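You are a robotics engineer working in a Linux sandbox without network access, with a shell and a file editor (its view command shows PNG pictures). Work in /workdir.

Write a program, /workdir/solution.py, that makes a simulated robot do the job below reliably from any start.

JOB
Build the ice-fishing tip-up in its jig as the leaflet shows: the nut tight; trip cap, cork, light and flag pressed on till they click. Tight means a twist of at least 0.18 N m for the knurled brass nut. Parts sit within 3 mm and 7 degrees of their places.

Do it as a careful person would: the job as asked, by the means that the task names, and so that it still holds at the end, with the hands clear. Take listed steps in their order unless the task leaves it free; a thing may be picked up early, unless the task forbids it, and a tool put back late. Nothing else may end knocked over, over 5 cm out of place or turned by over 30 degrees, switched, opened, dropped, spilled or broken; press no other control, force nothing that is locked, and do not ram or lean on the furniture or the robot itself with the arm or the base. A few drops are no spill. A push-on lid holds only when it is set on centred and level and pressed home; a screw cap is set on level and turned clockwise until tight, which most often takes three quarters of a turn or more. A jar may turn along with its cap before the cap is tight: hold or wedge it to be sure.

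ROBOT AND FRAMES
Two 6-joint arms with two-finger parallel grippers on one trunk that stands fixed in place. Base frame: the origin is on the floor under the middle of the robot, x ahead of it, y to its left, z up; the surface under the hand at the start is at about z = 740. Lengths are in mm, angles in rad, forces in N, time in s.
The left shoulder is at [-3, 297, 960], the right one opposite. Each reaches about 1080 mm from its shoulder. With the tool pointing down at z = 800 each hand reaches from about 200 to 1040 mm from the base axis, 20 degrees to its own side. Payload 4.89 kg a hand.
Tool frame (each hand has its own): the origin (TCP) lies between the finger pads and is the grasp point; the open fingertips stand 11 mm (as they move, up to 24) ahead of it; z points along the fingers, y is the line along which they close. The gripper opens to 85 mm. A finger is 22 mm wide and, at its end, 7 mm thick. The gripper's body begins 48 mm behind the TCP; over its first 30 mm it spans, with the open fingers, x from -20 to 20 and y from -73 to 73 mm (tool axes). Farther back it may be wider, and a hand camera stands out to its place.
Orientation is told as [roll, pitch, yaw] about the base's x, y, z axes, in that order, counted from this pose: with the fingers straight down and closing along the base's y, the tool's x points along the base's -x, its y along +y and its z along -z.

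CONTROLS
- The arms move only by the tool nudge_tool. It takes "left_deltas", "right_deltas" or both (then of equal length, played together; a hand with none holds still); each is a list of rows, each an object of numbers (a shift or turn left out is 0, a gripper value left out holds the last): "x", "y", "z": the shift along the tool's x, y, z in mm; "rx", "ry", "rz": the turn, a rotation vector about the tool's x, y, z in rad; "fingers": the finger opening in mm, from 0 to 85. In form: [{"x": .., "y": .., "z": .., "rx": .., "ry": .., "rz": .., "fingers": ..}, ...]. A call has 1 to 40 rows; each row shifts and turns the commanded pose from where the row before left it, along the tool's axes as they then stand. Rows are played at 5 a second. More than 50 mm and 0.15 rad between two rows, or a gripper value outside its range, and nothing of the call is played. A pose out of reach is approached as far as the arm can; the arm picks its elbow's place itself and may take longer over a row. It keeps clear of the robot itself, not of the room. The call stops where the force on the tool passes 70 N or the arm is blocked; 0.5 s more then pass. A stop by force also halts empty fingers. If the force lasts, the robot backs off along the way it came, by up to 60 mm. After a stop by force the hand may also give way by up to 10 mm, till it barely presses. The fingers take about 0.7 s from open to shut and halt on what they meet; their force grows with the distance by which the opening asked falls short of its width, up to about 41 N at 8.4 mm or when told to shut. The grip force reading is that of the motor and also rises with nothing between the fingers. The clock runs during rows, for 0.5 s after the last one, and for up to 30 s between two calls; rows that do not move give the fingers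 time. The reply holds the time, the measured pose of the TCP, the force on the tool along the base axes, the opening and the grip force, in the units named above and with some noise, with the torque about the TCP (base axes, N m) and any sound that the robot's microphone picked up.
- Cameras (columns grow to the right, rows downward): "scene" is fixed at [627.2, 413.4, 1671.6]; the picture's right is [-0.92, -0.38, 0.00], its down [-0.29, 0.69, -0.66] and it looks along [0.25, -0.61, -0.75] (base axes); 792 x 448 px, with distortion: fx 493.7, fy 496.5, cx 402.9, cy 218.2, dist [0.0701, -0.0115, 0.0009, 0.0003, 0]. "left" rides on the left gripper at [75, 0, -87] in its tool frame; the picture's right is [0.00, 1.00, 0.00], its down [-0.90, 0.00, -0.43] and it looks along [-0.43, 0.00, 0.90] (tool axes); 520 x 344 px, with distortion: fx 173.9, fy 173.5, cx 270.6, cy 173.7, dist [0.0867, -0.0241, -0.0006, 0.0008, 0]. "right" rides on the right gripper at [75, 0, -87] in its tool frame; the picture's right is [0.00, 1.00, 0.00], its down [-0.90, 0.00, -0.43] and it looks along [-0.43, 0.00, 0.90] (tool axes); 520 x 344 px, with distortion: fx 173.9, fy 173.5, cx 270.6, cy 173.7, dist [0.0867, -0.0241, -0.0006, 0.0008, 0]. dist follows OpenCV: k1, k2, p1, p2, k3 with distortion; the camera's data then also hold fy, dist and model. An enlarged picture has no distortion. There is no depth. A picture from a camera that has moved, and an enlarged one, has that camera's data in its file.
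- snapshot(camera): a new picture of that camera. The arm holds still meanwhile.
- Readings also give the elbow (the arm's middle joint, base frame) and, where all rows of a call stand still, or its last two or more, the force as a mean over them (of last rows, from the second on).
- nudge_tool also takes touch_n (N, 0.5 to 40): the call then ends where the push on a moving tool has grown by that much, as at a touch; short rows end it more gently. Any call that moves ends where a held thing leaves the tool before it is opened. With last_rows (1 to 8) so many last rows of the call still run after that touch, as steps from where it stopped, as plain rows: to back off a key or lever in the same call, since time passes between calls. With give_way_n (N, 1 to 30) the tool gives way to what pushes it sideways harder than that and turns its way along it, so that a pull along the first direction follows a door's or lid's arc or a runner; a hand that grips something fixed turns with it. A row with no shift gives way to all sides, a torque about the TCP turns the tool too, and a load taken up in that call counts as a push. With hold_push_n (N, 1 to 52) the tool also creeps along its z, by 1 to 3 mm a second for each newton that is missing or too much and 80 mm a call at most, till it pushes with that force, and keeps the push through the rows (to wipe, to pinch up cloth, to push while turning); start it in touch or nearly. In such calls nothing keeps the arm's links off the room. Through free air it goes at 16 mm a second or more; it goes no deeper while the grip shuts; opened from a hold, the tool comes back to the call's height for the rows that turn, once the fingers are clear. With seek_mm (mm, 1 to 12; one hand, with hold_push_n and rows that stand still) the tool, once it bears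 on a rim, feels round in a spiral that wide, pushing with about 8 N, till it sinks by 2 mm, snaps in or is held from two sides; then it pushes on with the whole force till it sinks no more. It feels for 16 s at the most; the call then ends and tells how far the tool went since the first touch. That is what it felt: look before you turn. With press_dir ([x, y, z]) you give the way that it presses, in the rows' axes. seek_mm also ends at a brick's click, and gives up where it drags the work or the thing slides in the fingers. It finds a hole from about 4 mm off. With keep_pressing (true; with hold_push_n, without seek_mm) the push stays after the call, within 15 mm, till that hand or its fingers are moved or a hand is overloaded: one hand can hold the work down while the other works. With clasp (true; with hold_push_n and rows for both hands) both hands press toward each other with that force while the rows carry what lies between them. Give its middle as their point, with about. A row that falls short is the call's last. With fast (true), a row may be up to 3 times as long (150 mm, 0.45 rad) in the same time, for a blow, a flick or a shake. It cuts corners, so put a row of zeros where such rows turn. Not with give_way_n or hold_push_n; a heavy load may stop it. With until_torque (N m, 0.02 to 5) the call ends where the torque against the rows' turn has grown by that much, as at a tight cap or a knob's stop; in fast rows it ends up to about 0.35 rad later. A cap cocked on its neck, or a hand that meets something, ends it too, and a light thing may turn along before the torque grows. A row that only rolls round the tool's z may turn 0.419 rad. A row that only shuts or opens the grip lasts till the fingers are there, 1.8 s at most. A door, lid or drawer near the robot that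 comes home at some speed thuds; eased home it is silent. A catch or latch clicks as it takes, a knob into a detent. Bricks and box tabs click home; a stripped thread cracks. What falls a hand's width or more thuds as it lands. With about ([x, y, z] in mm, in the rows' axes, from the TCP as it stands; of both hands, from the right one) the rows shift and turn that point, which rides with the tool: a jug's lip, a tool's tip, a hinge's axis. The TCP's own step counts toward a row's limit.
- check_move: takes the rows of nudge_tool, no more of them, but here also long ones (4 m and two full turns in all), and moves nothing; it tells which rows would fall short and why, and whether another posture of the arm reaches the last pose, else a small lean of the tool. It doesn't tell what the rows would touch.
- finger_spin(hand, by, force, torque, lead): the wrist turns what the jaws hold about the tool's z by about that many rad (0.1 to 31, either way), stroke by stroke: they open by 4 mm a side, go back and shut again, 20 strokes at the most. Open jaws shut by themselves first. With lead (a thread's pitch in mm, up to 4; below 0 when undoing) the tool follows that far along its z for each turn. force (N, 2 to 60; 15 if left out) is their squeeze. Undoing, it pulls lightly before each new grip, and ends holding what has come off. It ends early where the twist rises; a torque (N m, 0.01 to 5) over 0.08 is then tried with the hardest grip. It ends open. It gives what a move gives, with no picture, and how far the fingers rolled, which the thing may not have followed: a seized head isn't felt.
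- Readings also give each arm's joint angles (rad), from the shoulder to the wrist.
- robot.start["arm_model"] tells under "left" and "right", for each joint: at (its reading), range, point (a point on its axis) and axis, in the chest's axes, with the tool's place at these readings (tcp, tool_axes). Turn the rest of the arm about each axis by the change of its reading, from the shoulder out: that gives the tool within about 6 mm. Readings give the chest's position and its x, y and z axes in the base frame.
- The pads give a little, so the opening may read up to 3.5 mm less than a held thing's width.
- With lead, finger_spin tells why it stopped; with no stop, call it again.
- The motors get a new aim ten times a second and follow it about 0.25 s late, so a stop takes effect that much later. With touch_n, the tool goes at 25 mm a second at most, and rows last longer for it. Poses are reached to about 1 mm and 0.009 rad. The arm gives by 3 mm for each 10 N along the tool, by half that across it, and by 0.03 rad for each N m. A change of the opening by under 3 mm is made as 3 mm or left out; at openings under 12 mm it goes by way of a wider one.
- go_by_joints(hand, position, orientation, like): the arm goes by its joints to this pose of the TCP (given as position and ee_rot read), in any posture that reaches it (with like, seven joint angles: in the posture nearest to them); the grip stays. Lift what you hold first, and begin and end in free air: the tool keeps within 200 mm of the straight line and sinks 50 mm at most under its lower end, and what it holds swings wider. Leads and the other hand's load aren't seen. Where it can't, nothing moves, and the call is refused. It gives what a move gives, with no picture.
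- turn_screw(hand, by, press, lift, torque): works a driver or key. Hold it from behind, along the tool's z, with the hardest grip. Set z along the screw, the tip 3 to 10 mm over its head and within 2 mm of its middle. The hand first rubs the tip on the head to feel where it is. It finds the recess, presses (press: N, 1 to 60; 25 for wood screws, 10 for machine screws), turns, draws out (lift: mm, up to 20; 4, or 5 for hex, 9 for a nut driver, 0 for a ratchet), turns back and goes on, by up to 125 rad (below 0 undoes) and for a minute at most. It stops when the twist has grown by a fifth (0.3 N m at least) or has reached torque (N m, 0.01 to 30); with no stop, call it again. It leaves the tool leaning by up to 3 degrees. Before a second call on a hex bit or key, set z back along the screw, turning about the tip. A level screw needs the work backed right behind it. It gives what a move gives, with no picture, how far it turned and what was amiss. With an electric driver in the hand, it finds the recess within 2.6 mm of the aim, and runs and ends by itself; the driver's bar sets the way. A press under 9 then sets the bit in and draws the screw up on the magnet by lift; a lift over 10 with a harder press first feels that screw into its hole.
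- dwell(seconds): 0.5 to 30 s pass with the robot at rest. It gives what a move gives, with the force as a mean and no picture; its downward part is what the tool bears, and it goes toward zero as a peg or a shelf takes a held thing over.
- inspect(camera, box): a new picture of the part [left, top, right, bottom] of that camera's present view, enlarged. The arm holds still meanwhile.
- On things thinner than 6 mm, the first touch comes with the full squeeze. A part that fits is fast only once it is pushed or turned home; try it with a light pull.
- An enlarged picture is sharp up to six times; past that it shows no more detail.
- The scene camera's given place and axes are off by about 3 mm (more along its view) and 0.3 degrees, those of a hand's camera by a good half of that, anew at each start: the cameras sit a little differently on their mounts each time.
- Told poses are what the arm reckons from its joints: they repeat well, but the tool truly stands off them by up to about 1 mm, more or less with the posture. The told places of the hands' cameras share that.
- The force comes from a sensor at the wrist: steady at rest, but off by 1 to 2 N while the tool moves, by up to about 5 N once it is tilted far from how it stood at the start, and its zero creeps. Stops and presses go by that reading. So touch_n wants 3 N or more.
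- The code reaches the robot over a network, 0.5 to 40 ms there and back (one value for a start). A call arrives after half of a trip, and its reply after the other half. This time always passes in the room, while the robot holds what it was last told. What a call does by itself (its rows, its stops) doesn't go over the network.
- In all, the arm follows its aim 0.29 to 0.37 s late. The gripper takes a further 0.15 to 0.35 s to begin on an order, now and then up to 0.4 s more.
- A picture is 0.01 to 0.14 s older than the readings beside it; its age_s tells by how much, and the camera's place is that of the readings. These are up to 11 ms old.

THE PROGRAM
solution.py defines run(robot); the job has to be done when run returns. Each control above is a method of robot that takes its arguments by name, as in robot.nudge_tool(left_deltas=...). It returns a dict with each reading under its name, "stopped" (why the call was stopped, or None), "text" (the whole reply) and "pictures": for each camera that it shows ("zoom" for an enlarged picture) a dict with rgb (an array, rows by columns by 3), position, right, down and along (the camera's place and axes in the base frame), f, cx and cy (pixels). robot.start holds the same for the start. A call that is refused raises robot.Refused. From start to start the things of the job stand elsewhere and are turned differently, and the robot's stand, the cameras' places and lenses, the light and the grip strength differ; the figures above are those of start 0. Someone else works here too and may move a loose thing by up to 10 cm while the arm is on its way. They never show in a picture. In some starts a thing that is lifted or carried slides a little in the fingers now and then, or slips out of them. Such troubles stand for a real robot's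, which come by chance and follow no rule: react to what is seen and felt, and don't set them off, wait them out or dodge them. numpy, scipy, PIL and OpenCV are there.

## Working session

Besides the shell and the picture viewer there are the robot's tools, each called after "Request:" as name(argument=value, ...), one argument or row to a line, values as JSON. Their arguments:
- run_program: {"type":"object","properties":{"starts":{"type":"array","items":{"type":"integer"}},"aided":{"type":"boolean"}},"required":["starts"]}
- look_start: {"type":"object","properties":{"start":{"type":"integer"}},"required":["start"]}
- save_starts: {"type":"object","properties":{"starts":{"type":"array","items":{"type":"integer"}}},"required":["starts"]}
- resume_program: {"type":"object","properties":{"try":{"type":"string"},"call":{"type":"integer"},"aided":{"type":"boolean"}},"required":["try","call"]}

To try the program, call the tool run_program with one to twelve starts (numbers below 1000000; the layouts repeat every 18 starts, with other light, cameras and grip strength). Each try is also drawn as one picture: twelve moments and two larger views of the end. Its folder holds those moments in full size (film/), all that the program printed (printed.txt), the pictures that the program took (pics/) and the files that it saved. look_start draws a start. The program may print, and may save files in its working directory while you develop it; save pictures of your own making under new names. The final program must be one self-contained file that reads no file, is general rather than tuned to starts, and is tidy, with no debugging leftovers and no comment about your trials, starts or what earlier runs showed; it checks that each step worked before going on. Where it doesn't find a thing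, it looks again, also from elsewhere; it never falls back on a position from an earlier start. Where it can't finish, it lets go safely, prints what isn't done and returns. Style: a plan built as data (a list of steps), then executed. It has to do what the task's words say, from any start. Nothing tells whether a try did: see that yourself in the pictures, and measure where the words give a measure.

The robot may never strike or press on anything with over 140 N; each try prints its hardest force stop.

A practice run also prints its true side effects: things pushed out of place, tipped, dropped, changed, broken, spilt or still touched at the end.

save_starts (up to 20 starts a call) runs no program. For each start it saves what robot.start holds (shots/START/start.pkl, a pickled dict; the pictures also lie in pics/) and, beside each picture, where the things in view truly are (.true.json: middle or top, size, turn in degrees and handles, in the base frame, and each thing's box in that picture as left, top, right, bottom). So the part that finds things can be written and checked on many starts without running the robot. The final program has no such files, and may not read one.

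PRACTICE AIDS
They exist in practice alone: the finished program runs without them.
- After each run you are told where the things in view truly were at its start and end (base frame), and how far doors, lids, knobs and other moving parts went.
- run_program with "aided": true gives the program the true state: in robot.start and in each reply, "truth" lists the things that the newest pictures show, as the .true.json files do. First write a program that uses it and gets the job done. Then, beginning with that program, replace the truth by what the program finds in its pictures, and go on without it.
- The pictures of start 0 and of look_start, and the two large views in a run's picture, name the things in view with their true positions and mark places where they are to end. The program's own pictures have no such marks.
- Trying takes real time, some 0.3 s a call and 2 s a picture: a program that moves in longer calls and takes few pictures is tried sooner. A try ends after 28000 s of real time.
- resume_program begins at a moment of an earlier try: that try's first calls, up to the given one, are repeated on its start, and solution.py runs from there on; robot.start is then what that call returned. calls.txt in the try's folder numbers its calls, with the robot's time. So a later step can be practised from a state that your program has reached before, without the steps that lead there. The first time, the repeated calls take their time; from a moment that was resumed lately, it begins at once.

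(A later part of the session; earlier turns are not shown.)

```bash
cd /workdir; cat src/40_arm.py src/50_bench.py src/25_plan.py
```

```text
# ---------------------------------------------------------------------------
# The working arm: its shape, its kinematics and its moves.
# ---------------------------------------------------------------------------

HAND, OTHER_HAND = "right", "left"
JOINTS = [0, 1, 3, 4, 5, 6]
PAD_WIDTH = 22.0
ARM_RADIUS, WRIST_RADIUS = 61.0, 44.0
CAMERA_MOUNT = shift(75, 0, -87) @ turn(Y, -25.5) @ turn(Z, 90)


class Trouble(Exception):
    """Something that keeps a step from being done."""


def fingertip(opening):
    """How far the fingertips stand ahead of the TCP."""
    return float(np.interp(opening, (0, 20, 28, 40, 60, 72, 85), (23.8, 23.7, 23.3, 22.0, 18.6, 15.3, 11.0)))


def link(start, end, width, thickness):
    """A bar between two points."""
    start, end = np.array(start, float), np.array(end, float)
    ends = (-thickness / 2, np.linalg.norm(end - start) + thickness / 2)
    return Block(width, thickness, ends, pose=shift(*start) @ swing(Z, end - start))


@lru_cache(maxsize=None)
def fingers_shape(opening):
    half, tip = opening / 2, fingertip(opening)
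    solids = [Block(36, 52, (-70, -48)), Block(40, 86, (-106, -66))]
    for side in (-1, 1):
        knuckle = (0, side * (58 + opening / 16), -70 - opening / 4)
        solids += [Block(PAD_WIDTH, (side * half, side * (half + 7.5)), (tip - 38, tip)),
                   Block(20, (side * (half + 7), side * (half + 13.5)), (tip - 50, tip - 7)),
                   link((0, side * 13, -82), (0, side * (half + 8), tip - 47), 36, 13),
                   link(knuckle, (0, side * (half + 25), tip - 51), 28, 14)]
    return Shape(solids, 8)


GRIPPER_BODY = Shape([
    Round((-300, -104), 78), Block((-56, -30), 34, (-126, -84)),
    Block(28, 30, 28, pose=shift(82, 0, -102) @ turn(Y, -25.5)), link((36, 0, -123), (72, 0, -106), 14, 14)], 10)


class Kinematics:
    """A six-joint arm with three parallel middle joints, elbow up."""

    def __init__(self, model, chest):
        points, axes = np.array(model["point"])[JOINTS] + chest, np.array(model["axis"])[JOINTS]
        flat = points - np.outer((points - points[0]) @ axes[1], axes[1])
        self.base, self.limits = points[0], np.array(model["range"])[JOINTS]
        self.upper, self.fore = (np.linalg.norm(flat[i + 1] - flat[i]) for i in (1, 2))
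        self.aside = (points[4] - points[0]) @ axes[1]
        self.wrist = abs((points[5] - points[4]) @ axes[4])
        self.tool = abs((np.array(model["tcp"]) + chest - points[4]) @ axes[5])
        self.reach = self.upper + self.fore + math.hypot(self.wrist, self.tool)

    def frames(self, q):
        """Elbow, the wrist's three corners and the tool's pose."""
        out = np.array([math.cos(q[0]), math.sin(q[0]), 0])
        side = cross(Z, out)
        upper, fore, axis = (math.sin(a) * out + math.cos(a) * Z
                             for a in (q[1], q[1] + q[2], q[1] + q[2] - q[3] + math.pi / 2))
        elbow = self.base + self.upper * upper
        first = elbow + self.fore * fore
        second = first + self.aside * side
        third = second + self.wrist * axis
        z = math.sin(q[4]) * cross(side, axis) + math.cos(q[4]) * side
        x = -math.cos(q[5]) * axis - math.sin(q[5]) * cross(z, axis)
        pose = np.eye(4)
        pose[:3] = np.column_stack([x, cross(z, x), z, third + self.tool * z])
        return elbow, first, second, third, pose

    def pose(self, q):
        return self.frames(q)[-1]

    def joints(self, pose, spare=0.0):
        """Joint angles for a pose, or None unless it is reached with some mm to spare."""
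        x, z = pose[:3, 0], pose[:3, 2]
        centre = pose[:3, 3] - self.tool * z - self.base
        radius = math.hypot(*centre[:2])
        if radius < 2 * self.aside:
            return None
        pan = math.atan2(centre[1], centre[0]) - math.asin(self.aside / radius)
        out, side = np.array([math.cos(pan), math.sin(pan), 0]), np.array([-math.sin(pan), math.cos(pan), 0])
        if abs(z @ side) > 0.94:
            return None
        axis = unit(cross(z, side))
        first = centre - self.wrist * axis
        far, high = first @ out, first[2]
        span = math.hypot(far, high)
        if not 200 < span < self.upper + self.fore - 4 - spare:
            return None
        elbow = math.acos((span ** 2 - self.upper ** 2 - self.fore ** 2) / (2 * self.upper * self.fore))
        shoulder = math.atan2(far, high) - math.asin(self.fore * math.sin(elbow) / span)
        pitch = shoulder + elbow + math.pi / 2 - math.atan2(axis @ out, axis[2])
        q = np.array([pan, shoulder, elbow, pitch, math.acos(z @ side), math.atan2(axis @ pose[:3, 1], -axis @ x)])
        margin = 0.03 + spare * 0.01
        return q if ((q > self.limits[:, 0] + margin) & (q < self.limits[:, 1] - margin)).all() else None

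    def links(self, q):
        """Points along the middle of the arm's long links, and of the wrist housings."""
        elbow, first, second, third, _ = self.frames(q)
        side, axis = unit(second - first), unit(third - second)
        arm = [np.linspace((self.base + elbow) / 2, elbow, 8) + 138 * side, np.linspace(elbow, elbow + 138 * side, 5),
               np.linspace(elbow, first + 8 * unit(first - elbow), 20) + 7 * side]
        wrist = [np.linspace(first - 28 * side, second, 8), np.linspace(second - 28 * axis, third, 6)]
        return np.vstack(arm), np.vstack(wrist)


def straight(start, end, step=40.0, turn_step=0.13):
    """Poses along the straight way to end, without start."""
    twist = turn_of(inverse(start) @ end)
    way = end[:3, 3] - start[:3, 3]
    n = max(1, math.ceil(max(np.linalg.norm(way) / step, np.linalg.norm(twist) / turn_step)))
    return [shift(*(way * k / n)) @ start @ turn(np.degrees(twist) * k / n) for k in range(1, n + 1)]


class Arm:
    """Sends poses to a hand as rows, and keeps its latest readings."""

    def __init__(self, robot, hand):
        self.robot, self.hand = robot, hand
        self.reading = robot.start
        self.aim = self.pose
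        self.lens = robot.start["pictures"][hand]
        self.mount = CAMERA_MOUNT
        self.heard = ""

    def read(self, name):
        return np.array(self.reading[f"{self.hand}_{name}"], float)

    @property
    def pose(self):
        pose = shift(*self.read("position"))
        pose[:3, :3] = Rotation.from_euler("xyz", self.read("ee_rot")).as_matrix()
        return pose @ FINGERS_DOWN

    @property
    def opening(self):
        return float(self.read("width"))

    def call(self, control, **arguments):
        """Run a control and tell why it was stopped; afterwards the commanded pose is taken to lie near the measured one."""
        try:
            self.reading = getattr(self.robot, control)(**arguments)
        except self.robot.Refused as refusal:
            self.aim = self.pose
            raise Trouble(f"a call was refused ({refusal})") from refusal
        self.heard += self.reading["text"]
        pose = self.pose
        lead = np.clip(self.aim[:3, 3] - pose[:3, 3], -0.6, 0.6)
        lean = np.clip(turn_of(self.aim @ inverse(pose)), -0.0045, 0.0045)
        self.aim = shift(*lead) @ about(pose[:3, 3], turn(np.degrees(lean))) @ pose
        return self.reading["stopped"] or ("a link touches something" if "leant on" in self.reading["text"] else None)

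    def play(self, poses, fingers=None, **options):
        """Go through the poses; tells why the motion was stopped, or None."""
        for first in range(0, len(poses), 40):
            rows = []
            for pose in poses[first:first + 40]:
                delta = inverse(self.aim) @ pose
                rows.append(dict(zip(("x", "y", "z", "rx", "ry", "rz"), map(float, [*delta[:3, 3], *turn_of(delta)]))))
                self.aim = pose
            if fingers is not None:
                rows[0]["fingers"] = float(fingers)
            if stopped := self.call("nudge_tool", **{f"{self.hand}_deltas": rows}, **options):
                return stopped
        return None

    def line(self, goal, step=40.0, **options):
        return self.play(straight(self.aim, goal, step), **options)

    def settle(self, goal, point=np.zeros(3)):
        """Go to a pose in free air, and work off what a point of the tool's frame is still off by."""
        for attempt in range(4):
            error = carry(goal, point) - carry(self.pose, point)
            if np.linalg.norm(turn_of(goal @ inverse(self.pose))) > 0.009 or np.linalg.norm(error) > 3:
                aim = goal
            elif np.linalg.norm(error * (1, 1, 0.6)) > 0.45 + 0.1 * attempt:
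                aim = shift(*0.7 * error) @ self.aim
            else:
                return
            if self.line(aim):
                return

    def fingers(self, opening):
        self.play([self.aim], fingers=opening)

    def zoom(self, box):
        """A picture of a part of the camera's frame, as a view that remembers the tool's pose."""
        picture = self.robot.inspect(camera=self.hand, box=[int(round(v)) for v in box])["pictures"]["zoom"]
        tool = shift(*self.read("position"))
        axes = Rotation.from_matrix(np.column_stack([picture[k] for k in ("right", "down", "along")])).as_matrix()
        tool[:3, :3] = axes @ CAMERA_MOUNT[:3, :3].T
        return View(picture, tool, self.mount, fingers_shape(round(self.opening)))

    def look(self, points, border=8.0):
        """The largest picture that holds the points with a border (mm) round them."""
        local = carry(inverse(self.pose @ self.mount), points)
        local = local[local[:, 2] > 20] if (local[:, 2] > 20).any() else np.array([Z * 100])
        flat = np.clip(local[:, :2] / local[:, 2:], -1.6, 1.6)
        square = np.minimum((flat ** 2).sum(axis=1, keepdims=True), 2.0)
        uv = flat * (1 + self.lens["dist"][0] * square + self.lens["dist"][1] * square ** 2) * self.lens["f"]
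        uv += self.lens["cx"], self.lens["cy"]
        size = np.array(self.lens["rgb"].shape[1::-1])
        margin = border * self.lens["f"] / np.median(local[:, 2])
        low, high = np.clip(uv.min(axis=0) - margin, 0, size), np.clip(uv.max(axis=0) + margin, 0, size)
        half = size / 2 * np.clip(((high - low) / size).max(), 1 / 5.5, 1)
        middle = np.clip((low + high) / 2, half, size - half)
        return self.zoom([*(middle - half), *(middle + half)])
# ---------------------------------------------------------------------------
# The bench: what stands where, how much room the arm has, and ways through the air.
# ---------------------------------------------------------------------------

class Bump(Trouble):
    """The arm has met something where free air was expected."""


@dataclass(frozen=True)
class Bench:
    """What is known to stand about, and tool poses that have led to trouble.

    Until all is found, floor keeps the arm high. Ghosts keep it out of places where a lost part may still be.
    """
    kinematics: Kinematics
    poses: dict = field(default_factory=dict)
    stands: tuple = ()
    mat: np.ndarray = None
    floor: float = TABLE
    failures: tuple = ()
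    ghosts: tuple = ()

    def failed_at(self, tool):
        return sum(np.allclose(tool[:3, :3], failed[:3, :3], atol=0.3) and np.allclose(tool, failed, atol=12)
                   for failed in self.failures)

    def but(self, changes):
        """The bench as it would be with things moved, or taken away (None)."""
        poses = {thing: pose for thing, pose in {**self.poses, **changes}.items() if pose is not None}
        return replace(self, poses=poses)

    @cached_property
    def covers(self):
        return [(thing.shape, pose) for thing, pose in self.poses.items()] + [(STAND.shape, p) for p in self.stands]

    @cached_property
    def obstacles(self):
        return self.covers + [(STAND_RIBS, pose) for pose in self.stands] + list(self.ghosts)

    @cached_property
    def boxes(self):
        """For all obstacles: the maps from the base frame to their bounding boxes, and the boxes' half sizes."""
        maps = np.array([inverse(pose @ shift(*shape.middle)) for shape, pose in self.obstacles]).reshape(-1, 4, 4)
        return maps, np.array([shape.half for shape, _ in self.obstacles]).reshape(-1, 3)

    def headroom(self, shape, pose):
        """Height of a shape over the table; beside the mat other things may lie."""
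        corners = carry(pose, shape.hull)
        low = corners[:, 2].min() - self.floor
        if self.mat is not None and low < 60:
            low = (corners[:, 2] - 30 * (depth_in(self.mat, corners) < -30)).min() - self.floor
        return low

    def room_for(self, shape, pose, far):
        maps, halves = self.boxes
        relative = maps @ pose @ shift(*shape.middle)
        apart = (np.abs(relative[:, :3, 3]) - np.abs(relative[:, :3, :3]) @ shape.half - halves).max(axis=1)
        for i in np.argsort(apart):
            if far < max(apart[i], 0):
                break
            far = gap((shape, pose), self.obstacles[i], far)
        return far

    def sunk_share(self, shape, pose):
        """The share of a shape that would lie inside other things."""
        points = carry(pose, shape.cloud)
        return np.any([other.distance(carry(inverse(place), points)) < -1 for other, place in self.covers], axis=0).mean()

    def room_round(self, points, radius, far):
        """The room round balls of some radius."""
        maps, halves = self.boxes
        far = min(far + radius, points[:, 2].min() - self.floor - 10)
        local = maps[:, :3, :3] @ points.T + maps[:, :3, 3:]
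        for i in np.flatnonzero((np.abs(local) < halves[:, :, None] + far).all(axis=1).any(axis=1)):
            shape = self.obstacles[i][0]
            far = shape.nearest(local[i].T + shape.middle, far)
        return far - radius

    def room(self, tool, opening, far=12.0, load=None, passing=False):
        """The least gap round the arm at a pose; bulky parts count as nearer.

        A load is a (shape, pose in the hand) pair. In passing, the hand may come nearer to its own arm.
        """
        fingers = fingers_shape(round(opening))
        if self.headroom(fingers, tool) < 0.8 or (far := self.room_for(fingers, tool, far)) <= 0:
            return -1.0
        far = min(self.headroom(GRIPPER_BODY, tool), self.room_for(GRIPPER_BODY, tool, far + 5)) - 5
        if far <= 0 or (joints := self.kinematics.joints(tool)) is None:
            return -1.0
        arm, wrist = self.kinematics.links(joints)
        far = min(self.room_round(arm, ARM_RADIUS + 3, far), self.room_round(wrist, WRIST_RADIUS + 5, far))
        carried = [(GRIPPER_BODY, tool), (fingers, tool)]
        if load and far > 0:
            carried.append((load[0], tool @ load[1]))
            far = self.room_for(*carried[-1], min(far, self.headroom(*carried[-1])))
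        to_arm = min(shape.nearest(carry(inverse(pose), arm), ARM_RADIUS + 30) for shape, pose in carried) - ARM_RADIUS
        return min(far, 10 * to_arm if passing else to_arm - 3)

    def arc(self, start, end, step):
        """Poses between two sets of joint angles, each a row apart."""
        count = 1
        while True:
            poses = [self.kinematics.pose(q) for q in np.linspace(start, end, count + 1)]
            if all(len(straight(a, b, step, step / 215)) == 1 for a, b in zip(poses, poses[1:])):
                return poses[1:]
            count += 1 + count // 4

    def detours(self, start, goal):
        """Chains of joint angles to go by: direct, ever higher and nearer to the base, first out from under
        what hangs over the hand, then by way of a station.
        """
        kinematics, random = self.kinematics, np.random.default_rng(0)

        def raised(pose, up, inward, back=0.0):
            way = up * Z + inward * unit((kinematics.base - pose[:3, 3]) * (1, 1, 0))
            return kinematics.joints(shift(*way) @ pose @ shift(z=-back), spare=5)

        yield []
        for up, inward in ((40, 0), (80, 20), (130, 50), (180, 90), (240, 140), (60, 80), (120, 160)):
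            height = min(start[2, 3], goal[2, 3]) + up
            yield [raised(pose, max(0, height - pose[2, 3]), inward * (pose[2, 3] < height)) for pose in (start, goal)]
            yield [raised(start, up, inward), raised(goal, up, inward)]
        for inward, up in itertools.product((60, 120, 180), (100, 200)):
            yield [raised(start, 0, inward), raised(start, up, inward), raised(goal, up, inward), raised(goal, 0, inward)]
        azimuth = heading(start[:3, 3] + goal[:3, 3] - 2 * kinematics.base)
        for widest_roll in np.linspace(0, 2, 100):
            first, last = (raised(pose, *random.uniform(0, (200, 150, 80))) for pose in (start, goal))
            middle = kinematics.joints(self.station(azimuth, *random.uniform((550, 950), (750, 1150))))
            if first is not None and last is not None:
                rolls = np.array([first[5], last[5]]) + widest_roll * random.uniform(-1, 1, 2)
                yield [first, *map(np.append, (first[:5], middle[:5], middle[:5], last[:5]), rolls.repeat(2)), last]

    def route(self, start, joints, goal, opening, load=None):
        """Poses that lead from a pose with some joint readings to the goal, or None.

        Tight ways are a last resort and are gone slowly.
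        """
        room_at = partial(self.room, opening=opening, far=25, load=load, passing=True)
        rooms = room_at(start), room_at(goal)
        first, last = self.kinematics.joints(start, spare=-3), self.kinematics.joints(goal)
        if self.room(goal, opening) <= 0:
            return None
        first = joints if first is None else first
        first[5] += 2 * math.pi * round((joints[5] - first[5]) / (2 * math.pi))

        def is_free(pose, share):
            needed = min(22, *(room - 1 + 0.1 * np.linalg.norm((pose - end)[:3, 3]) for room, end in zip(rooms, (start, goal))))
            return room_at(pose) >= min(needed, share * needed)

        for share, step, count in ((1, 30, 40), (0.6, 20, 50), (0.3, 12, None)):
            for vias in itertools.islice(self.detours(start, goal), count):
                if all(via is not None for via in vias):
                    chain = [first, *vias, last]
                    poses = [pose for a, b in zip(chain, chain[1:]) for pose in self.arc(a, b, step)][:-1]
                    if all(is_free(pose, share) for pose in poses):
                        return poses + [goal]
        return None

    def station(self, azimuth, radius, height, tilt=0.0):
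        """A tool pose in polar terms about the arm's base, tilted outward."""
        return (shift(*self.kinematics.base[:2], height) @ turn(Z, azimuth) @ shift(radius)
                @ turn(Y, -tilt) @ FINGERS_DOWN)

    def area(self, beyond, radius):
        """Outline of the mat and a little beyond, within a radius of the arm's base."""
        points = grid_in(self.mat + beyond * unit(self.mat - self.mat.mean(axis=0)), 10, TABLE)
        return outline_of(points[np.linalg.norm((points - self.kinematics.base)[:, :2], axis=1) < radius])


def facing(point, azimuth, tilt, roll, distance, aside=10.0):
    """A tool pose that points at a spot from a distance, tilted toward an azimuth."""
    return shift(*point) @ turn(Z, azimuth) @ turn(Y, -tilt) @ turn(Z, roll) @ FINGERS_DOWN @ shift(-aside, 0, -distance)
# ---------------------------------------------------------------------------
# The leaflet, step by step.
# ---------------------------------------------------------------------------

@dataclass(frozen=True, eq=False)
class Step:
    """The part goes to seat, a pose in the frame of base. It first engages entry mm above that.

    It counts as seen there from a score of proof on.
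    """
    part: Thing
    base: Thing
    seat: np.ndarray
    entry: float
    finish: str
    proof: float = 0.32

    def goal(self, bench):
        return bench.poses[self.base] @ self.seat


PLAN = [
    Step(SHAFT, JIG, shift(z=5), 24, "lay"),
    Step(SPOOL, SHAFT, shift(z=29.7), 129, "lay"),
    Step(RED_WASHER, SHAFT, shift(z=66), 93, "lay"),
    Step(TUBE, SHAFT, shift(z=70), 89, "lay"),
    Step(PALE_STICK, SHAFT, shift(z=106) @ turn(Z, 90), 53, "lay"),
    Step(ORANGE_STICK, SHAFT, shift(z=106) @ turn(Z, 180), 43, "lay"),
    Step(STEEL_WASHER, SHAFT, shift(z=126), 33, "lay", proof=0.7),
    Step(NUT, SHAFT, shift(z=130), 29, "screw"),
    Step(CAP, SHAFT, shift(z=149.5), 9, "press"),
    Step(CORK, ORANGE_STICK, shift(PEG_HOLES["white"], 0, 6), 14, "press"),
    Step(LIGHT, ORANGE_STICK, shift(PEG_HOLES["green"], 0, 6), 14, "press", proof=0.26),
    Step(FLAG, ORANGE_STICK, shift(PEG_HOLES["red"], 0, 6), 14, "press", proof=0.2),
]
```

```bash
cd /workdir; for f in runs/*/log.txt; do if grep -q "take black trip cap" $f; then n=$(grep -c "take black trip cap" $f); if [ $n -gt 1 ]; then echo "== $f"; grep "take black trip cap\|Setback: the black trip\|INJECT drop black" $f | cut -c1-110 | head -8; fi; fi; done | head -120
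```

```text
== runs/013_start0/log.txt
> take black trip cap cost 1.4 w16 z [ 0.15 -0.21 -0.97] -> [ 0.23  0.06 -0.97] x [-0.94 -0.25 -0.24] slide 0.
FIT 16 take black trip cap moved [-0.28  0.13 -1.26] [-0.02  0.05  0.19] col 0.56 edge 0.87 at [ 956.01 -676.0
== runs/014_start1/log.txt
> take black trip cap cost 0.7 w68 tilt 0/0 slide 0.0 goal [ 691.2 -518.3  740. ] [730s]
> take black trip cap cost 1.1 w16 tilt 8/7 slide 0.0 goal [ 890.2 -234.2  895.4] [748s]
== runs/014_start7/log.txt
> take black trip cap cost 1.8 w68 tilt 15/15 slide 0.0 goal [ 774.  -321.8  740. ] [792s]
> take black trip cap cost 1.8 w68 tilt 15/15 slide 0.0 goal [ 774.  -321.8  740. ] [813s]
> take black trip cap cost 3.3 w68 tilt 15/15 slide 0.0 goal [ 774.  -321.8  740. ] [844s]
> take black trip cap cost 3.3 w68 tilt 15/15 slide 0.0 goal [ 774.  -321.8  740. ] [866s]
> take black trip cap cost 4.6 w68 tilt 15/16 slide 0.0 goal [ 774.  -321.8  740. ] [912s]
> take black trip cap cost 4.8 w68 tilt 15/16 slide 0.0 goal [ 774.  -321.8  740. ] [935s]
> take black trip cap cost 6.3 w68 tilt 15/16 slide 0.0 goal [ 774.  -321.8  740. ] [969s]
> take black trip cap cost 6.4 w68 tilt 15/16 slide 0.0 goal [ 774.  -321.8  740. ] [991s]
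== runs/015_start3/log.txt
> take black trip cap cost 3.6 w16 tilt 38/38 slide 0.0 goal [ 890.2 -235.5  894.9] [844s]
PRINT Setback: the black trip cap wasn't grasped.
> take black trip cap cost 3.7 w16 tilt 38/37 slide 0.0 goal [ 890.2 -235.5  894.9] [858s]
PRINT Setback: the black trip cap wasn't grasped.
> take black trip cap cost 5.2 w16 tilt 38/38 slide 0.0 goal [ 890.2 -235.5  894.9] [883s]
== runs/018_start8/log.txt
> take black trip cap cost 0.5 w16 tilt 15/15 slide 0.0 goal [ 782.3 -340.8  740. ] [311s]
> take black trip cap cost 1.2 w16 tilt 8/7 slide 0.0 goal [ 890.4 -236.6  895.4] [938s]
== runs/022_start1/log.txt
> take black trip cap cost 2.2 w68 tilt 0/0 slide 0.0 goal [ 691.2 -518.3  740. ] [1095s]
INJECT drop black trip cap at share 0.60 [ 678. -559.  800.]
> take black trip cap cost 1.2 w16 tilt 8/7 slide 0.0 goal [ 890.1 -234.4  894. ] [1125s]
== runs/022_start14/log.txt
> take black trip cap cost 0.9 w16 tilt 0/0 slide 0.0 goal [ 890.1 -335.   894.4] [1678s]
INJECT drop black trip cap at share 0.00 [ 674. -614.  824.]
> take black trip cap cost 1.0 w16 tilt 0/0 slide 0.0 goal [ 890.1 -335.   894.4] [1696s]
== runs/025_start109/log.txt
> take black trip cap cost 2.2 w68 tilt 0/0 slide 0.0 goal [ 691.2 -518.5  740. ] [1080s]
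> take black trip cap cost 1.1 w16 tilt 8/8 slide 0.0 goal [ 890.4 -235.2  895.5] [1107s]
== runs/026_start0/log.txt
> take black trip cap cost 1.3 w16 tilt 15/15 slide 0.0 goal [ 889.9 -235.3  895.1] [1117s]
INJECT drop black trip cap at share 0.75 [ 916. -303.  965.]
> take black trip cap cost 4.2 w18 tilt 53/52 slide 0.0 goal [ 805.7 -432.7  748. ] [1160s]
== runs/026_start3/log.txt
> take black trip cap cost 0.3 w16 tilt 0/0 slide 0.0 goal [ 758.3 -310.9  740. ] [274s]
INJECT drop black trip cap at share 0.00 [ 795. -246.  824.]
> take black trip cap cost 10.9 w68 tilt 30/60 slide 2.0 goal [ 758.3 -310.9  740. ] [310s]
== runs/031_start201/log.txt
> take black trip cap cost 0.3 w16 tilt 0/0 slide 0.0 goal [ 758.4 -315.4  740. ] [398s]
> take black trip cap cost 1.1 w16 tilt 8/7 slide 0.0 goal [ 890.2 -235.1  894.3] [1095s]
== runs/031_start205/log.txt
> take black trip cap cost 3.0 w68 tilt 23/22 slide 0.0 goal [ 774.2 -321.7  740. ] [1307s]
> take black trip cap cost 1.2 w16 tilt 0/0 slide 0.0 goal [ 795.2 -173.3  895.1] [1338s]
== runs/031_start206/log.txt
> take black trip cap cost 0.7 w16 tilt 15/15 slide 0.0 goal [ 782.3 -340.8  740. ] [374s]
> take black trip cap cost 1.2 w16 tilt 8/7 slide 0.0 goal [ 890.4 -234.9  895.2] [1583s]
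== runs/032_start217/log.txt
> take black trip cap cost 2.3 w68 tilt 0/0 slide 0.0 goal [ 698.5 -518.6  740. ] [1320s]
> take black trip cap cost 1.0 w16 tilt 8/8 slide 0.0 goal [ 890.8 -235.1  895.6] [1344s]
== runs/032_start219/log.txt
> take black trip cap cost 0.5 w16 tilt 0/0 slide 0.0 goal [ 773.3 -322.4  740. ] [422s]
> take black trip cap cost 1.0 w16 tilt 8/7 slide 0.0 goal [ 890.5 -235.1  894.9] [1156s]
== runs/032_start223/log.txt
> take black trip cap cost 3.0 w68 tilt 23/22 slide 0.0 goal [ 774.  -321.8  740. ] [1295s]
> take black trip cap cost 1.1 w16 tilt 0/0 slide 0.0 goal [ 795.8 -173.   894.4] [1323s]
== runs/033_start1/log.txt
INJECT drop black guide tube at share 0.38 [ 862. -367.  914.]
> take black trip cap cost 2.2 w68 tilt 0/0 slide 0.0 goal [ 698.3 -518.3  740. ] [1397s]
> take black trip cap cost 1.1 w16 tilt 8/7 slide 0.0 goal [ 890.4 -234.4  894. ] [1419s]
== runs/033_start10/log.txt
INJECT drop black guide tube at share 0.66 [ 855. -290.  955.]
> take black trip cap cost 1.2 w16 tilt 8/8 slide 0.0 goal [ 889.8 -234.9  894.9] [1214s]
INJECT drop black trip cap at share 0.90 [ 876. -238.  996.]
> take black trip cap cost 7.5 w68 tilt 53/37 slide 0.0 goal [ 744.1 -345.5  740. ] [1250s]
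> take black trip cap cost 1.1 w16 tilt 8/7 slide 0.0 goal [ 889.8 -234.9  894.9] [1270s]
== runs/033_start16/log.txt
> take black trip cap cost 1.2 w16 tilt 0/0 slide 0.0 goal [ 889.4 -285.   895.7] [1322s]
INJECT drop black trip cap at share 0.00 [ 670. -506.  825.]
> take black trip cap cost 1.2 w16 tilt 0/0 slide 0.0 goal [ 889.4 -285.   895.7] [1338s]
== runs/033_start7/log.txt
> take black trip cap cost 3.1 w68 tilt 23/22 slide 0.0 goal [ 774. -325.  740.] [1342s]
INJECT drop black trip cap at share 0.18 [ 839. -331.  907.]
> take black trip cap cost 1.0 w16 tilt 0/0 slide 0.0 goal [ 796.  -174.2  894.5] [1374s]
== runs/036_start14/log.txt
> take black trip cap cost 1.0 w16 tilt 0/0 slide 0.0 goal [ 890.  -334.3  894.4] [1620s]
PRINT Setback: the black trip cap wasn't grasped.
> take black trip cap cost 1.0 w16 tilt 0/0 slide 0.0 goal [ 890.  -334.3  894.4] [1641s]
INJECT drop black trip cap at share 0.17 [ 725. -660.  876.]
> take black trip cap cost 1.1 w16 tilt 0/0 slide 0.0 goal [ 890.  -334.3  894.4] [1659s]
== runs/036_start15/log.txt
> take black trip cap cost 1.0 w16 tilt 8/7 slide 0.0 goal [ 889.9 -234.6  894.5] [1828s]
INJECT drop black trip cap at share 0.99 [ 889. -235.  942.]
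> take black trip cap cost 6.7 w68 tilt 23/22 slide 0.0 goal [ 789.8 -339.8  748. ] [2303s]
PRINT Setback: the black trip cap wasn't grasped.
> take black trip cap cost 2.9 w68 tilt 8/7 slide 0.0 goal [ 781.2 -337.5  740. ] [2618s]
> take black trip cap cost 1.2 w16 tilt 30/9 slide 0.0 goal [ 889.9 -234.6  894.5] [2839s]
== runs/036_start3/log.txt
> take black trip cap cost 0.5 w16 tilt 0/0 slide 0.0 goal [ 758.3 -310.9  740. ] [309s]
> take black trip cap cost 1.0 w16 tilt 8/7 slide 0.0 goal [ 890.2 -235.4  895.5] [1165s]
== runs/036_start7/log.txt
> take black trip cap cost 3.1 w68 tilt 23/22 slide 0.0 goal [ 774.  -321.8  740. ] [1437s]
> take black trip cap cost 1.2 w16 tilt 0/0 slide 0.0 goal [ 796.1 -174.3  894.4] [1460s]
== runs/041_start418/log.txt
> take black trip cap cost 2.2 w68 tilt 0/0 slide 0.0 goal [ 683.  -514.1  740. ] [1019s]
PRINT Setback: the black trip cap has moved.
> take black trip cap cost 1.1 w16 tilt 0/0 slide 0.0 goal [ 889.7 -284.3  894.3] [1034s]
== runs/041_start421/log.txt
> take black trip cap cost 3.1 w68 tilt 23/22 slide 0.0 goal [ 774.1 -325.   740. ] [1174s]
> take black trip cap cost 1.2 w16 tilt 0/0 slide 0.0 goal [ 795.8 -173.1  894. ] [1199s]
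== runs/041_start422/log.txt
> take black trip cap cost 0.5 w16 tilt 15/15 slide 0.0 goal [ 788.3 -345.4  740. ] [375s]
> take black trip cap cost 1.2 w16 tilt 8/7 slide 0.0 goal [ 890.5 -235.2  894.5] [992s]
== runs/041_start439/log.txt
> take black trip cap cost 3.1 w68 tilt 23/22 slide 0.0 goal [ 778.3 -339.8  740. ] [1159s]
> take black trip cap cost 1.1 w16 tilt 8/7 slide 0.0 goal [ 795.9 -174.1  894.5] [1188s]
== runs/041_start440/log.txt
> take black trip cap cost 0.5 w16 tilt 15/15 slide 0.0 goal [ 782.2 -340.6  740. ] [346s]
PRINT Setback: the black trip cap wasn't grasped.
> take black trip cap cost 1.4 w16 tilt 8/7 slide 0.0 goal [ 797.4 -400.4  740. ] [395s]
> take black trip cap cost 1.1 w16 tilt 8/7 slide 0.0 goal [ 890.5 -235.   895.4] [1008s]
== runs/042_start429/log.txt
> take black trip cap cost 1.0 w16 tilt 8/7 slide 0.0 goal [ 890.2 -235.8  894.1] [1184s]
PRINT Setback: the black trip cap has moved.
> take black trip cap cost 1.0 w16 tilt 8/7 slide 0.0 goal [ 890.2 -235.8  894.1] [1202s]
```

View /workdir/runs/043_start500/fit075.jpg

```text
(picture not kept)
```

View /workdir/runs/043_start500/fit074.jpg

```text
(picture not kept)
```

```bash
cd /workdir; cat src/70_scout.py
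```

```text
# ---------------------------------------------------------------------------
# Scouting: move the camera about and keep the bench up to date.
# ---------------------------------------------------------------------------

OPEN = 85.0
CLEAR_BOX, WIDE_BOX = (130, 0, 410, 185), (90, 0, 450, 215)
SURVEY = [(a, 650, 1080, 0) for a in (-20, 3, 26, 49)] + [(a, 830, 1080, 8) for a in (48, 34, 20, 6, -8, -22)]
SURVEY_AFAR = [(a, 780, 1200, 38) for a in (-8, 18, 44)]
SURVEY_AGAIN = [(a, 790, 1050, 25) for a in (-26, -13, 0, 13, 27, 41, 55)] + [(a, 700, 1060, -8) for a in (56, 38, 15, -8, -30)]
SEARCH_ORDER = (HOLDER, ORANGE_STICK, PALE_STICK, SPOOL, FLAG, SHAFT, LIGHT, RED_WASHER, STEEL_WASHER, RACK, CAP, TUBE, NUT, CORK)
FARTHEST = 1090.0
CERTAIN, SURE, LIKELY = 1.02, 0.8, 0.62
BORNE_OUT, SEEN = 0.5, 0.35
PARTS = [step.part for step in PLAN]


def quality(views, shape, pose):
    return 0.6 * colour_support(views, shape, pose) + edge_support(views, shape, pose)


def grounded(views, thing, pose, floor=TABLE - 0.5):
    """The pose lifted out of the table, unless the pictures show a long part to hang over its edge."""
    sunk = max(0, floor - underside(thing, pose))
    lifted = shift(z=sunk) @ pose
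    may_hang = sunk > 2 and thing.grips and thing.shape.radius > 50
    return pose if may_hang and edge_support(views, thing.shape, pose) > edge_support(views, thing.shape, lifted) + 0.2 else lifted


def settled(views, thing, pose, within):
    """The pose of a thing that lies about, fitted to the pictures."""
    loose = (2.5, 0.5, 0.5) if thing.grips else (0.3, 0.1, 0.1)
    fitted = fit_edges(views, thing.shape, pose, np.array([within, within, *loose, 5]), within)
    return grounded(views, thing, fitted, min(TABLE - 0.5, underside(thing, pose)))


def in_sight(views, shape, pose):
    """The largest share of a shape's edges that nothing hides in one of the views."""
    return max([view.sees(carry(pose, shape.edges(carry(inverse(pose), view.eye))[0])).mean() for view in views], default=0)


def borne_out(views, thing, pose):
    """Edge support overall, and the least across any of the thing's level axes; less for a thing that is mostly hidden."""
    shape, level = thing.shape, [axis for axis in pose[:3, :3].T if abs(axis[2]) < 0.8]
    supports = np.array([edge_support(views, shape, pose), edge_support(views, shape, pose, level)])
    return min(1, in_sight(views, shape, pose) / 0.4) * supports


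def roamed(views, thing, pose):
    """The best of many free fits round a pose, for a thing that may lean on something."""
    shape, random = thing.shape, np.random.default_rng(0)
    best, degrees = (0, pose), min(30, math.degrees(16 / shape.radius))
    for spread in (1, 0.7, 0.5):
        for start in [best[1]] * 12:
            pivot = carry(start, 0.7 * random.choice(shape.hull) + 0.3 * shape.middle)
            tipped = about(pivot, turn(random.normal(0, degrees * spread, 3) * (1, 1, 0.5)))
            pose = fit_edges(views, shape, shift(*random.normal(0, 3 * spread, 3)) @ tipped @ start, np.full(6, 12.0), 9)
            pose = grounded(views, thing, pose)
            best = max(best, (borne_out(views, thing, pose).sum(), pose), key=lambda fit: fit[0])
    return best[1]


def right_way_round(views, stick, pose):
    """Of a stick's eight poses with about one outline, that whose notch and rings show best."""
    shape, turns = stick.shape, [rest.tipped @ turn(Z, yaw) for rest in stick.rests for yaw in (0, 180)]
    poses = [settled(views, stick, pose @ about(shape.middle, turned), 4) for turned in turns]
    hits = [edge_hits(views, shape, pose)[0] for pose in poses]
    merits = [(hit - 0.25).sum() / max(1, *map(len, hits)) + 0.3 * colour_support(views, shape, pose)
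              for hit, pose in zip(hits, poses)]
    return poses[np.argmax(merits)]


def roll_of(views, pose):
    """Degrees by which a lying shaft has rolled from a pose, as its square foot shows."""
    give = np.array([0.7, 0.7, 0.7, 0.1, 0.1, 0.01])

    def merit(roll):
        fit = fit_edges(views, SHAFT_FOOT, pose @ turn(Z, roll), give, 2, pose[:3, :3])
        return (edge_hits(views, SHAFT_FOOT, fit)[0] - 0.3).sum()

    return max(sorted(range(-45, 45, 5), key=abs), key=merit)


def best_match(views, thing, rests, area, count=4):
    """Quality and pose of the best match in an area."""
    matches = [(0.0, None)]
    for rest in rests:
        for pose in colour_matches(views, thing, rest, area, count):
            for guess in [pose] + [pose @ turn(Z, 180)] * (thing is STAND):
                fitted = settled(views, thing, guess, 1.2 * thing.shape.step)
                matches.append((quality(views, thing.shape, fitted), fitted))
    return max(matches, key=lambda match: match[0])


class Scout:
    load = None

    def __init__(self, robot):
        self.arm = Arm(robot, HAND)
        kinematics = Kinematics(robot.start["arm_model"][HAND], np.array(robot.start["chest position"]))
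        self.bench = Bench(kinematics, floor=TABLE + 280)

    def note(self, thing, pose):
        self.bench = self.bench.but({thing: pose})

    def go(self, goal):
        """Travel to a pose, if there is a way; if stopped, go back the same way."""
        arm, start = self.arm, self.arm.aim
        poses = self.bench.route(start, arm.read("joint angles")[JOINTS], goal, arm.opening, self.load)
        if poses and (stopped := arm.play(poses)):
            if "left the tool" in stopped:
                raise Trouble("the part has slipped out on the way")
            passed = [start] + poses[:np.argmin([np.linalg.norm((pose - arm.pose)[:3] * (99, 99, 99, 1)) for pose in poses])]
            arm.play(straight(arm.aim, passed[-1], 20) + passed[-2::-1])
            self.bench = replace(self.bench, failures=self.bench.failures + (goal,))
            raise Bump("the arm was stopped on its way")
        return bool(poses)

    def travel(self, goal):
        if not self.go(goal):
            raise Trouble("there is no free way for the arm")

    def retreats(self):
        return [self.bench.station(azimuth, 550, 1120) for azimuth in (0, 25, -25)]

    def set_fingers(self, opening):
        """Change the opening, after backing away to where there is room for that."""
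        arm = self.arm
        if abs(arm.opening - opening) < 3:
            return
        inward = unit((self.bench.kinematics.base - arm.aim[:3, 3]) * (1, 1, 0))
        ways = itertools.product((30, 60, 100, 150), (Z, -arm.aim[:3, 2], unit(Z + inward)))
        for pose in [arm.aim] + [shift(*way * distance) @ arm.aim for distance, way in ways] + self.retreats():
            if all(self.bench.room(pose, width, 6) >= 6 for width in np.linspace(arm.opening, opening, 4)):
                if pose is arm.aim or self.go(pose):
                    return arm.fingers(opening)
        raise Trouble("there is no room to move the fingers")

    def without(self, views, thing):
        """The views, with all other things marked as covers."""
        for view in views:
            view.covers = self.bench.but({thing: None}).covers
        return views

    def sweep(self, stations, box=CLEAR_BOX):
        return [self.arm.zoom(box) for station in stations if self.go(self.bench.station(*station))]

    def survey(self):
        """Find the furniture, tune the camera's mount on the jig, and find the parts."""
        views, afar = self.sweep(SURVEY), self.sweep(SURVEY_AFAR, WIDE_BOX)
        mat = mat_outline(views + afar, self.bench.kinematics.base, 1300)
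        if mat is None:
            raise Trouble("the work mat isn't found")
        self.bench = replace(self.bench, mat=mat)
        for enough in (LIKELY, LIKELY, CERTAIN):
            score, pose = best_match(self.without(views + afar, None), STAND, STAND.rests, self.bench.area(250, 1400), 8)
            if score < enough:
                break
            self.bench = replace(self.bench, stands=self.bench.stands + (pose,))
        if not self.spot(JIG, views) and not self.spot(JIG, views + self.sweep(SURVEY_AGAIN), LIKELY):
            raise Trouble("the jig isn't found")
        self.bench = replace(self.bench, floor=TABLE + 170)
        views += self.calibrate()
        for view in views + afar:
            view.camera = view.tool @ self.arm.mount
        self.bench = replace(self.bench, stands=tuple(settled(self.without(views + afar, None), STAND, pose, 6)
                                                      for pose in self.bench.stands))
        missing = [thing for thing in SEARCH_ORDER if not self.spot(thing, views)]
        if missing:
            views += self.sweep(SURVEY_AGAIN)
            for thing in missing:
                self.spot(thing, views, LIKELY)
        self.bench = replace(self.bench, floor=TABLE)

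    def spot(self, thing, views, enough=SURE):
        """Search the pictures for a thing; the likelier rests are tried first."""
        area = self.bench.area(5, FARTHEST)
        best = 0.0, None
        for rests in (thing.rests[:2 if thing is FLAG else 1], thing.rests[1:]):
            if best[0] < SURE + 0.1:
                best = max(best, best_match(self.without(views, thing), thing, rests, area), key=lambda match: match[0])
        if best[0] >= enough:
            self.note(thing, best[1])
        return best[0] >= enough

    def calibrate(self):
        """Look at the jig with the wrist turned several ways, and fit both the jig and the mount."""
        jig, views = self.bench.poses[JIG], []
        outward = jig[:3, 3] - self.bench.kinematics.base
        if jig[:3, 0] @ outward < 0:
            jig = jig @ turn(Z, 180)
        for roll, tilt, distance in ((0, 25, 230), (100, 8, 200), (0, 0, 135), (-100, 8, 200), (-150, 8, 240)):
            if self.go(facing(carry(jig, Z * 60), heading(outward), tilt, roll, distance)):
                views += [self.arm.look(carry(jig, JIG.shape.hull), 10), self.arm.look(carry(jig, [Z * 20]), 40)]
        if len(views) < 6:
            raise Trouble("the jig is out of reach")
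        jig, self.arm.mount = fit_mount(self.without(views, JIG), JIG.shape, jig, self.arm.mount)
        self.note(JIG, jig)
        return views[::2]

    def viewpoints(self, thing, points):
        """Tool poses from which some points are well seen, each from another side than those before."""
        bench, middle = self.bench, (points.min(axis=0) + points.max(axis=0)) / 2
        covers = [(shape, inverse(pose)) for shape, pose in bench.but({thing: None}).covers]
        azimuth, near = heading(middle - bench.kinematics.base), 80 + 0.5 * np.linalg.norm(points - middle, axis=1).max()
        points, options = points[::1 + len(points) // 40], []
        for (side, tilt), roll, more in itertools.product(
                [(0, 0), (0, 20), (0, 42), (-65, 30), (65, 30), (-35, 45), (35, 45), (180, 20)], (0, -80, 80, 155), (0, 70, 150)):
            tool = facing(middle, azimuth + side, tilt, roll - side, near + more, 25)
            if (cost := strain(bench.kinematics, tool)) < math.inf:
                eye = carry(tool, self.arm.mount[:3, 3])
                hidden = np.logical_or.reduce([shape.hides(carry(back, points), carry(back, eye)) for shape, back in covers])
                options.append([0.6 * cost + more / 70 + 6 * hidden.mean(), unit(eye - middle), tool])
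        while options:
            here = self.arm.aim
            options.sort(key=lambda option: -option[0] - 0.15 * np.linalg.norm(turn_of(inverse(here) @ option[2])))
            _, direction, tool = options.pop()
            if not bench.failed_at(tool) and all(bench.room(tool, opening, 15) >= 15 for opening in (OPEN, 30)):
                yield tool
                for option in options:
                    option[0] += 0.12 * max(0, 35 - angle_between(direction, option[1]))

    def looks(self, thing, points, border=14.0):
        """Close pictures of some points of a thing, from ever other sides."""
        self.set_fingers(OPEN)
        for tool in itertools.islice(self.viewpoints(thing, points), 10):
            if self.go(tool):
                yield from self.without([self.arm.look(points, border)], thing)

    def close_looks(self, thing, points, count=2, border=14.0):
        return list(itertools.islice(self.looks(thing, points, border), count))

    def refined(self, views, thing, pose, within):
        """A loose thing's fitted pose, not sunk into what it lies on.

        In a socket the shaft's foot is hidden, but stands square with it and on its bottom.
        """
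        others = self.bench.but({thing: None})
        if thing is SHAFT and pose[2, 2] > 0.98 and others.room_for(thing.shape, pose, 1) < -2.5:
            holder = self.bench.poses.get(HOLDER, self.bench.poses[JIG])
            pose = shift(z=TABLE + thing.rests[0].lift - pose[2, 3]) @ pose
            pose = pose @ turn(Z, (heading(holder[:3, 0]) - heading(pose[:3, 0]) + 45) % 90 - 45)
            return fit_edges(views, thing.shape, pose, np.array([within, within, 0.05, 0.5, 0.5, 0.1]), within)
        pose = settled(views, thing, pose, within)
        lifted = (shift(z=lift) @ pose for lift in np.arange(0, 2.5, 0.3))
        return next((higher for higher in lifted if others.room_for(thing.shape, higher, 1) >= 0), pose)

    def examine(self, thing, guesses):
        """Look closely at some poses at one place; gives how well the best is borne out, its fit and the pictures.

        A thing that fits them only in part is fitted freely, and then looked at from more sides.
        """
        self.note(thing, guesses[0])
        looks, views = self.looks(thing, carry(guesses[0], thing.shape.cloud)), []
        others, single = self.bench.but({thing: None}), len(guesses) == 1

        def rated(pose, trust=1.0, least_colour=-0.7):
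            possible = colour_support(views, thing.shape, pose) > least_colour and others.sunk_share(thing.shape, pose) < 0.35
            return possible * trust * borne_out(views, thing, pose), pose

        def best(fits):
            return max(fits, key=lambda fit: fit[0].sum())

        for _ in range(2):
            views += itertools.islice(looks, 2)
            support, pose = best(rated(self.refined(views, thing, guess, 5)) for guess in guesses)
            if 0.4 * single <= support.sum() < 1.3 and len(views) > 1:
                free = roamed(views, thing, pose)
                level = self.refined(views, thing, shift(*carry(free - pose, thing.shape.middle)[:2]) @ pose, 3)
                support, pose = best([(support, pose), rated(level), rated(free, 0.86, -0.5)])
            if not 0.6 < support.sum() < 1.1:
                break
        as_expected = single and angle_between(pose[2, :3], guesses[0][2, :3]) < 15
        if thing in (PALE_STICK, ORANGE_STICK) and not as_expected:
            pose = right_way_round(views, thing, pose)
        if thing is SHAFT and pose[2, 2] < 0.5:
            pose = pose @ turn(Z, roll_of(views, pose))
        return min(support[0], support[1] + (0.05 if single else 0.2)), pose, views

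    def levels(self, thing):
        """Where a thing may lie: outlines and heights of the table and of the flat tops on it."""
        levels = [(self.bench.area(5, FARTHEST), 0.0)]
        for shelf in (JIG, HOLDER, PALE_STICK, ORANGE_STICK):
            if (pose := self.bench.poses.get(shelf)) is not None and thing.shape.radius < 45:
                deck = shelf.shape.solids[0]
                top = carry(pose @ deck.pose, deck.hull())[:, 2].max()
                levels.append((outline_of(carry(pose, shelf.shape.hull)), top - TABLE))
        return levels

    def search(self, thing, views, levels):
        """Search the pictures for a thing in any rest; gives the likely poses, place by place."""
        matches = [best_match(self.without(views, thing), thing, [replace(rest, lift=rest.lift + height)], area)
                   for area, height in levels for rest in thing.rests if not (height and rest.lift)]
        poses = [pose for score, pose in sorted(matches, key=lambda match: -match[0]) if score > 0.4]
        while poses:
            middle = carry(poses[0], thing.shape.middle)
            near = [np.linalg.norm(carry(pose, thing.shape.middle) - middle) < 30 for pose in poses]
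            guesses = list(itertools.compress(poses, near))
            yield guesses + [about(middle, turn(Z, 180)) @ pose for pose in guesses]
            poses = [pose for pose, is_near in zip(poses, near) if not is_near]

    def candidates(self, thing):
        """Guesses at a loose thing's pose: where it was, then round there, then anywhere."""
        views, levels = [], self.levels(thing)
        if (last := self.bench.poses.get(thing)) is not None:
            yield [last]
            around = carry(last, thing.shape.middle) * (1, 1, 0) + Round.circle(130 + thing.shape.radius / 2, TABLE, 40)[0]
            views = self.close_looks(thing, around, 3, 0)
            yield from self.search(thing, views, levels[:1])
            yield from self.search(thing, views, levels[1:])
        for stations in (SURVEY, SURVEY_AGAIN):
            views += self.sweep(stations)
            yield from self.search(thing, views, levels)

    def locate(self, thing):
        """Note where a loose thing is, and give close pictures of it. A weak match counts only if there is no better."""
        best = SEEN + 0.03, None, None
        for guesses in self.candidates(thing):
            best = max(best, self.examine(thing, guesses), key=lambda sighting: sighting[0])
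            self.note(thing, best[1])
            if best[0] >= BORNE_OUT:
                break
        if best[1] is None:
            raise Trouble(f"the {thing.name} isn't found")
        return best[2]

    def look_again(self, things):
        """Search the bench for those of the things that no longer lie where they did."""
        views = self.sweep(SURVEY)
        for thing in things:
            pose = self.bench.poses.get(thing)
            if pose is None or quality(self.without(views, thing), thing.shape, pose) < LIKELY:
                self.spot(thing, views)
```

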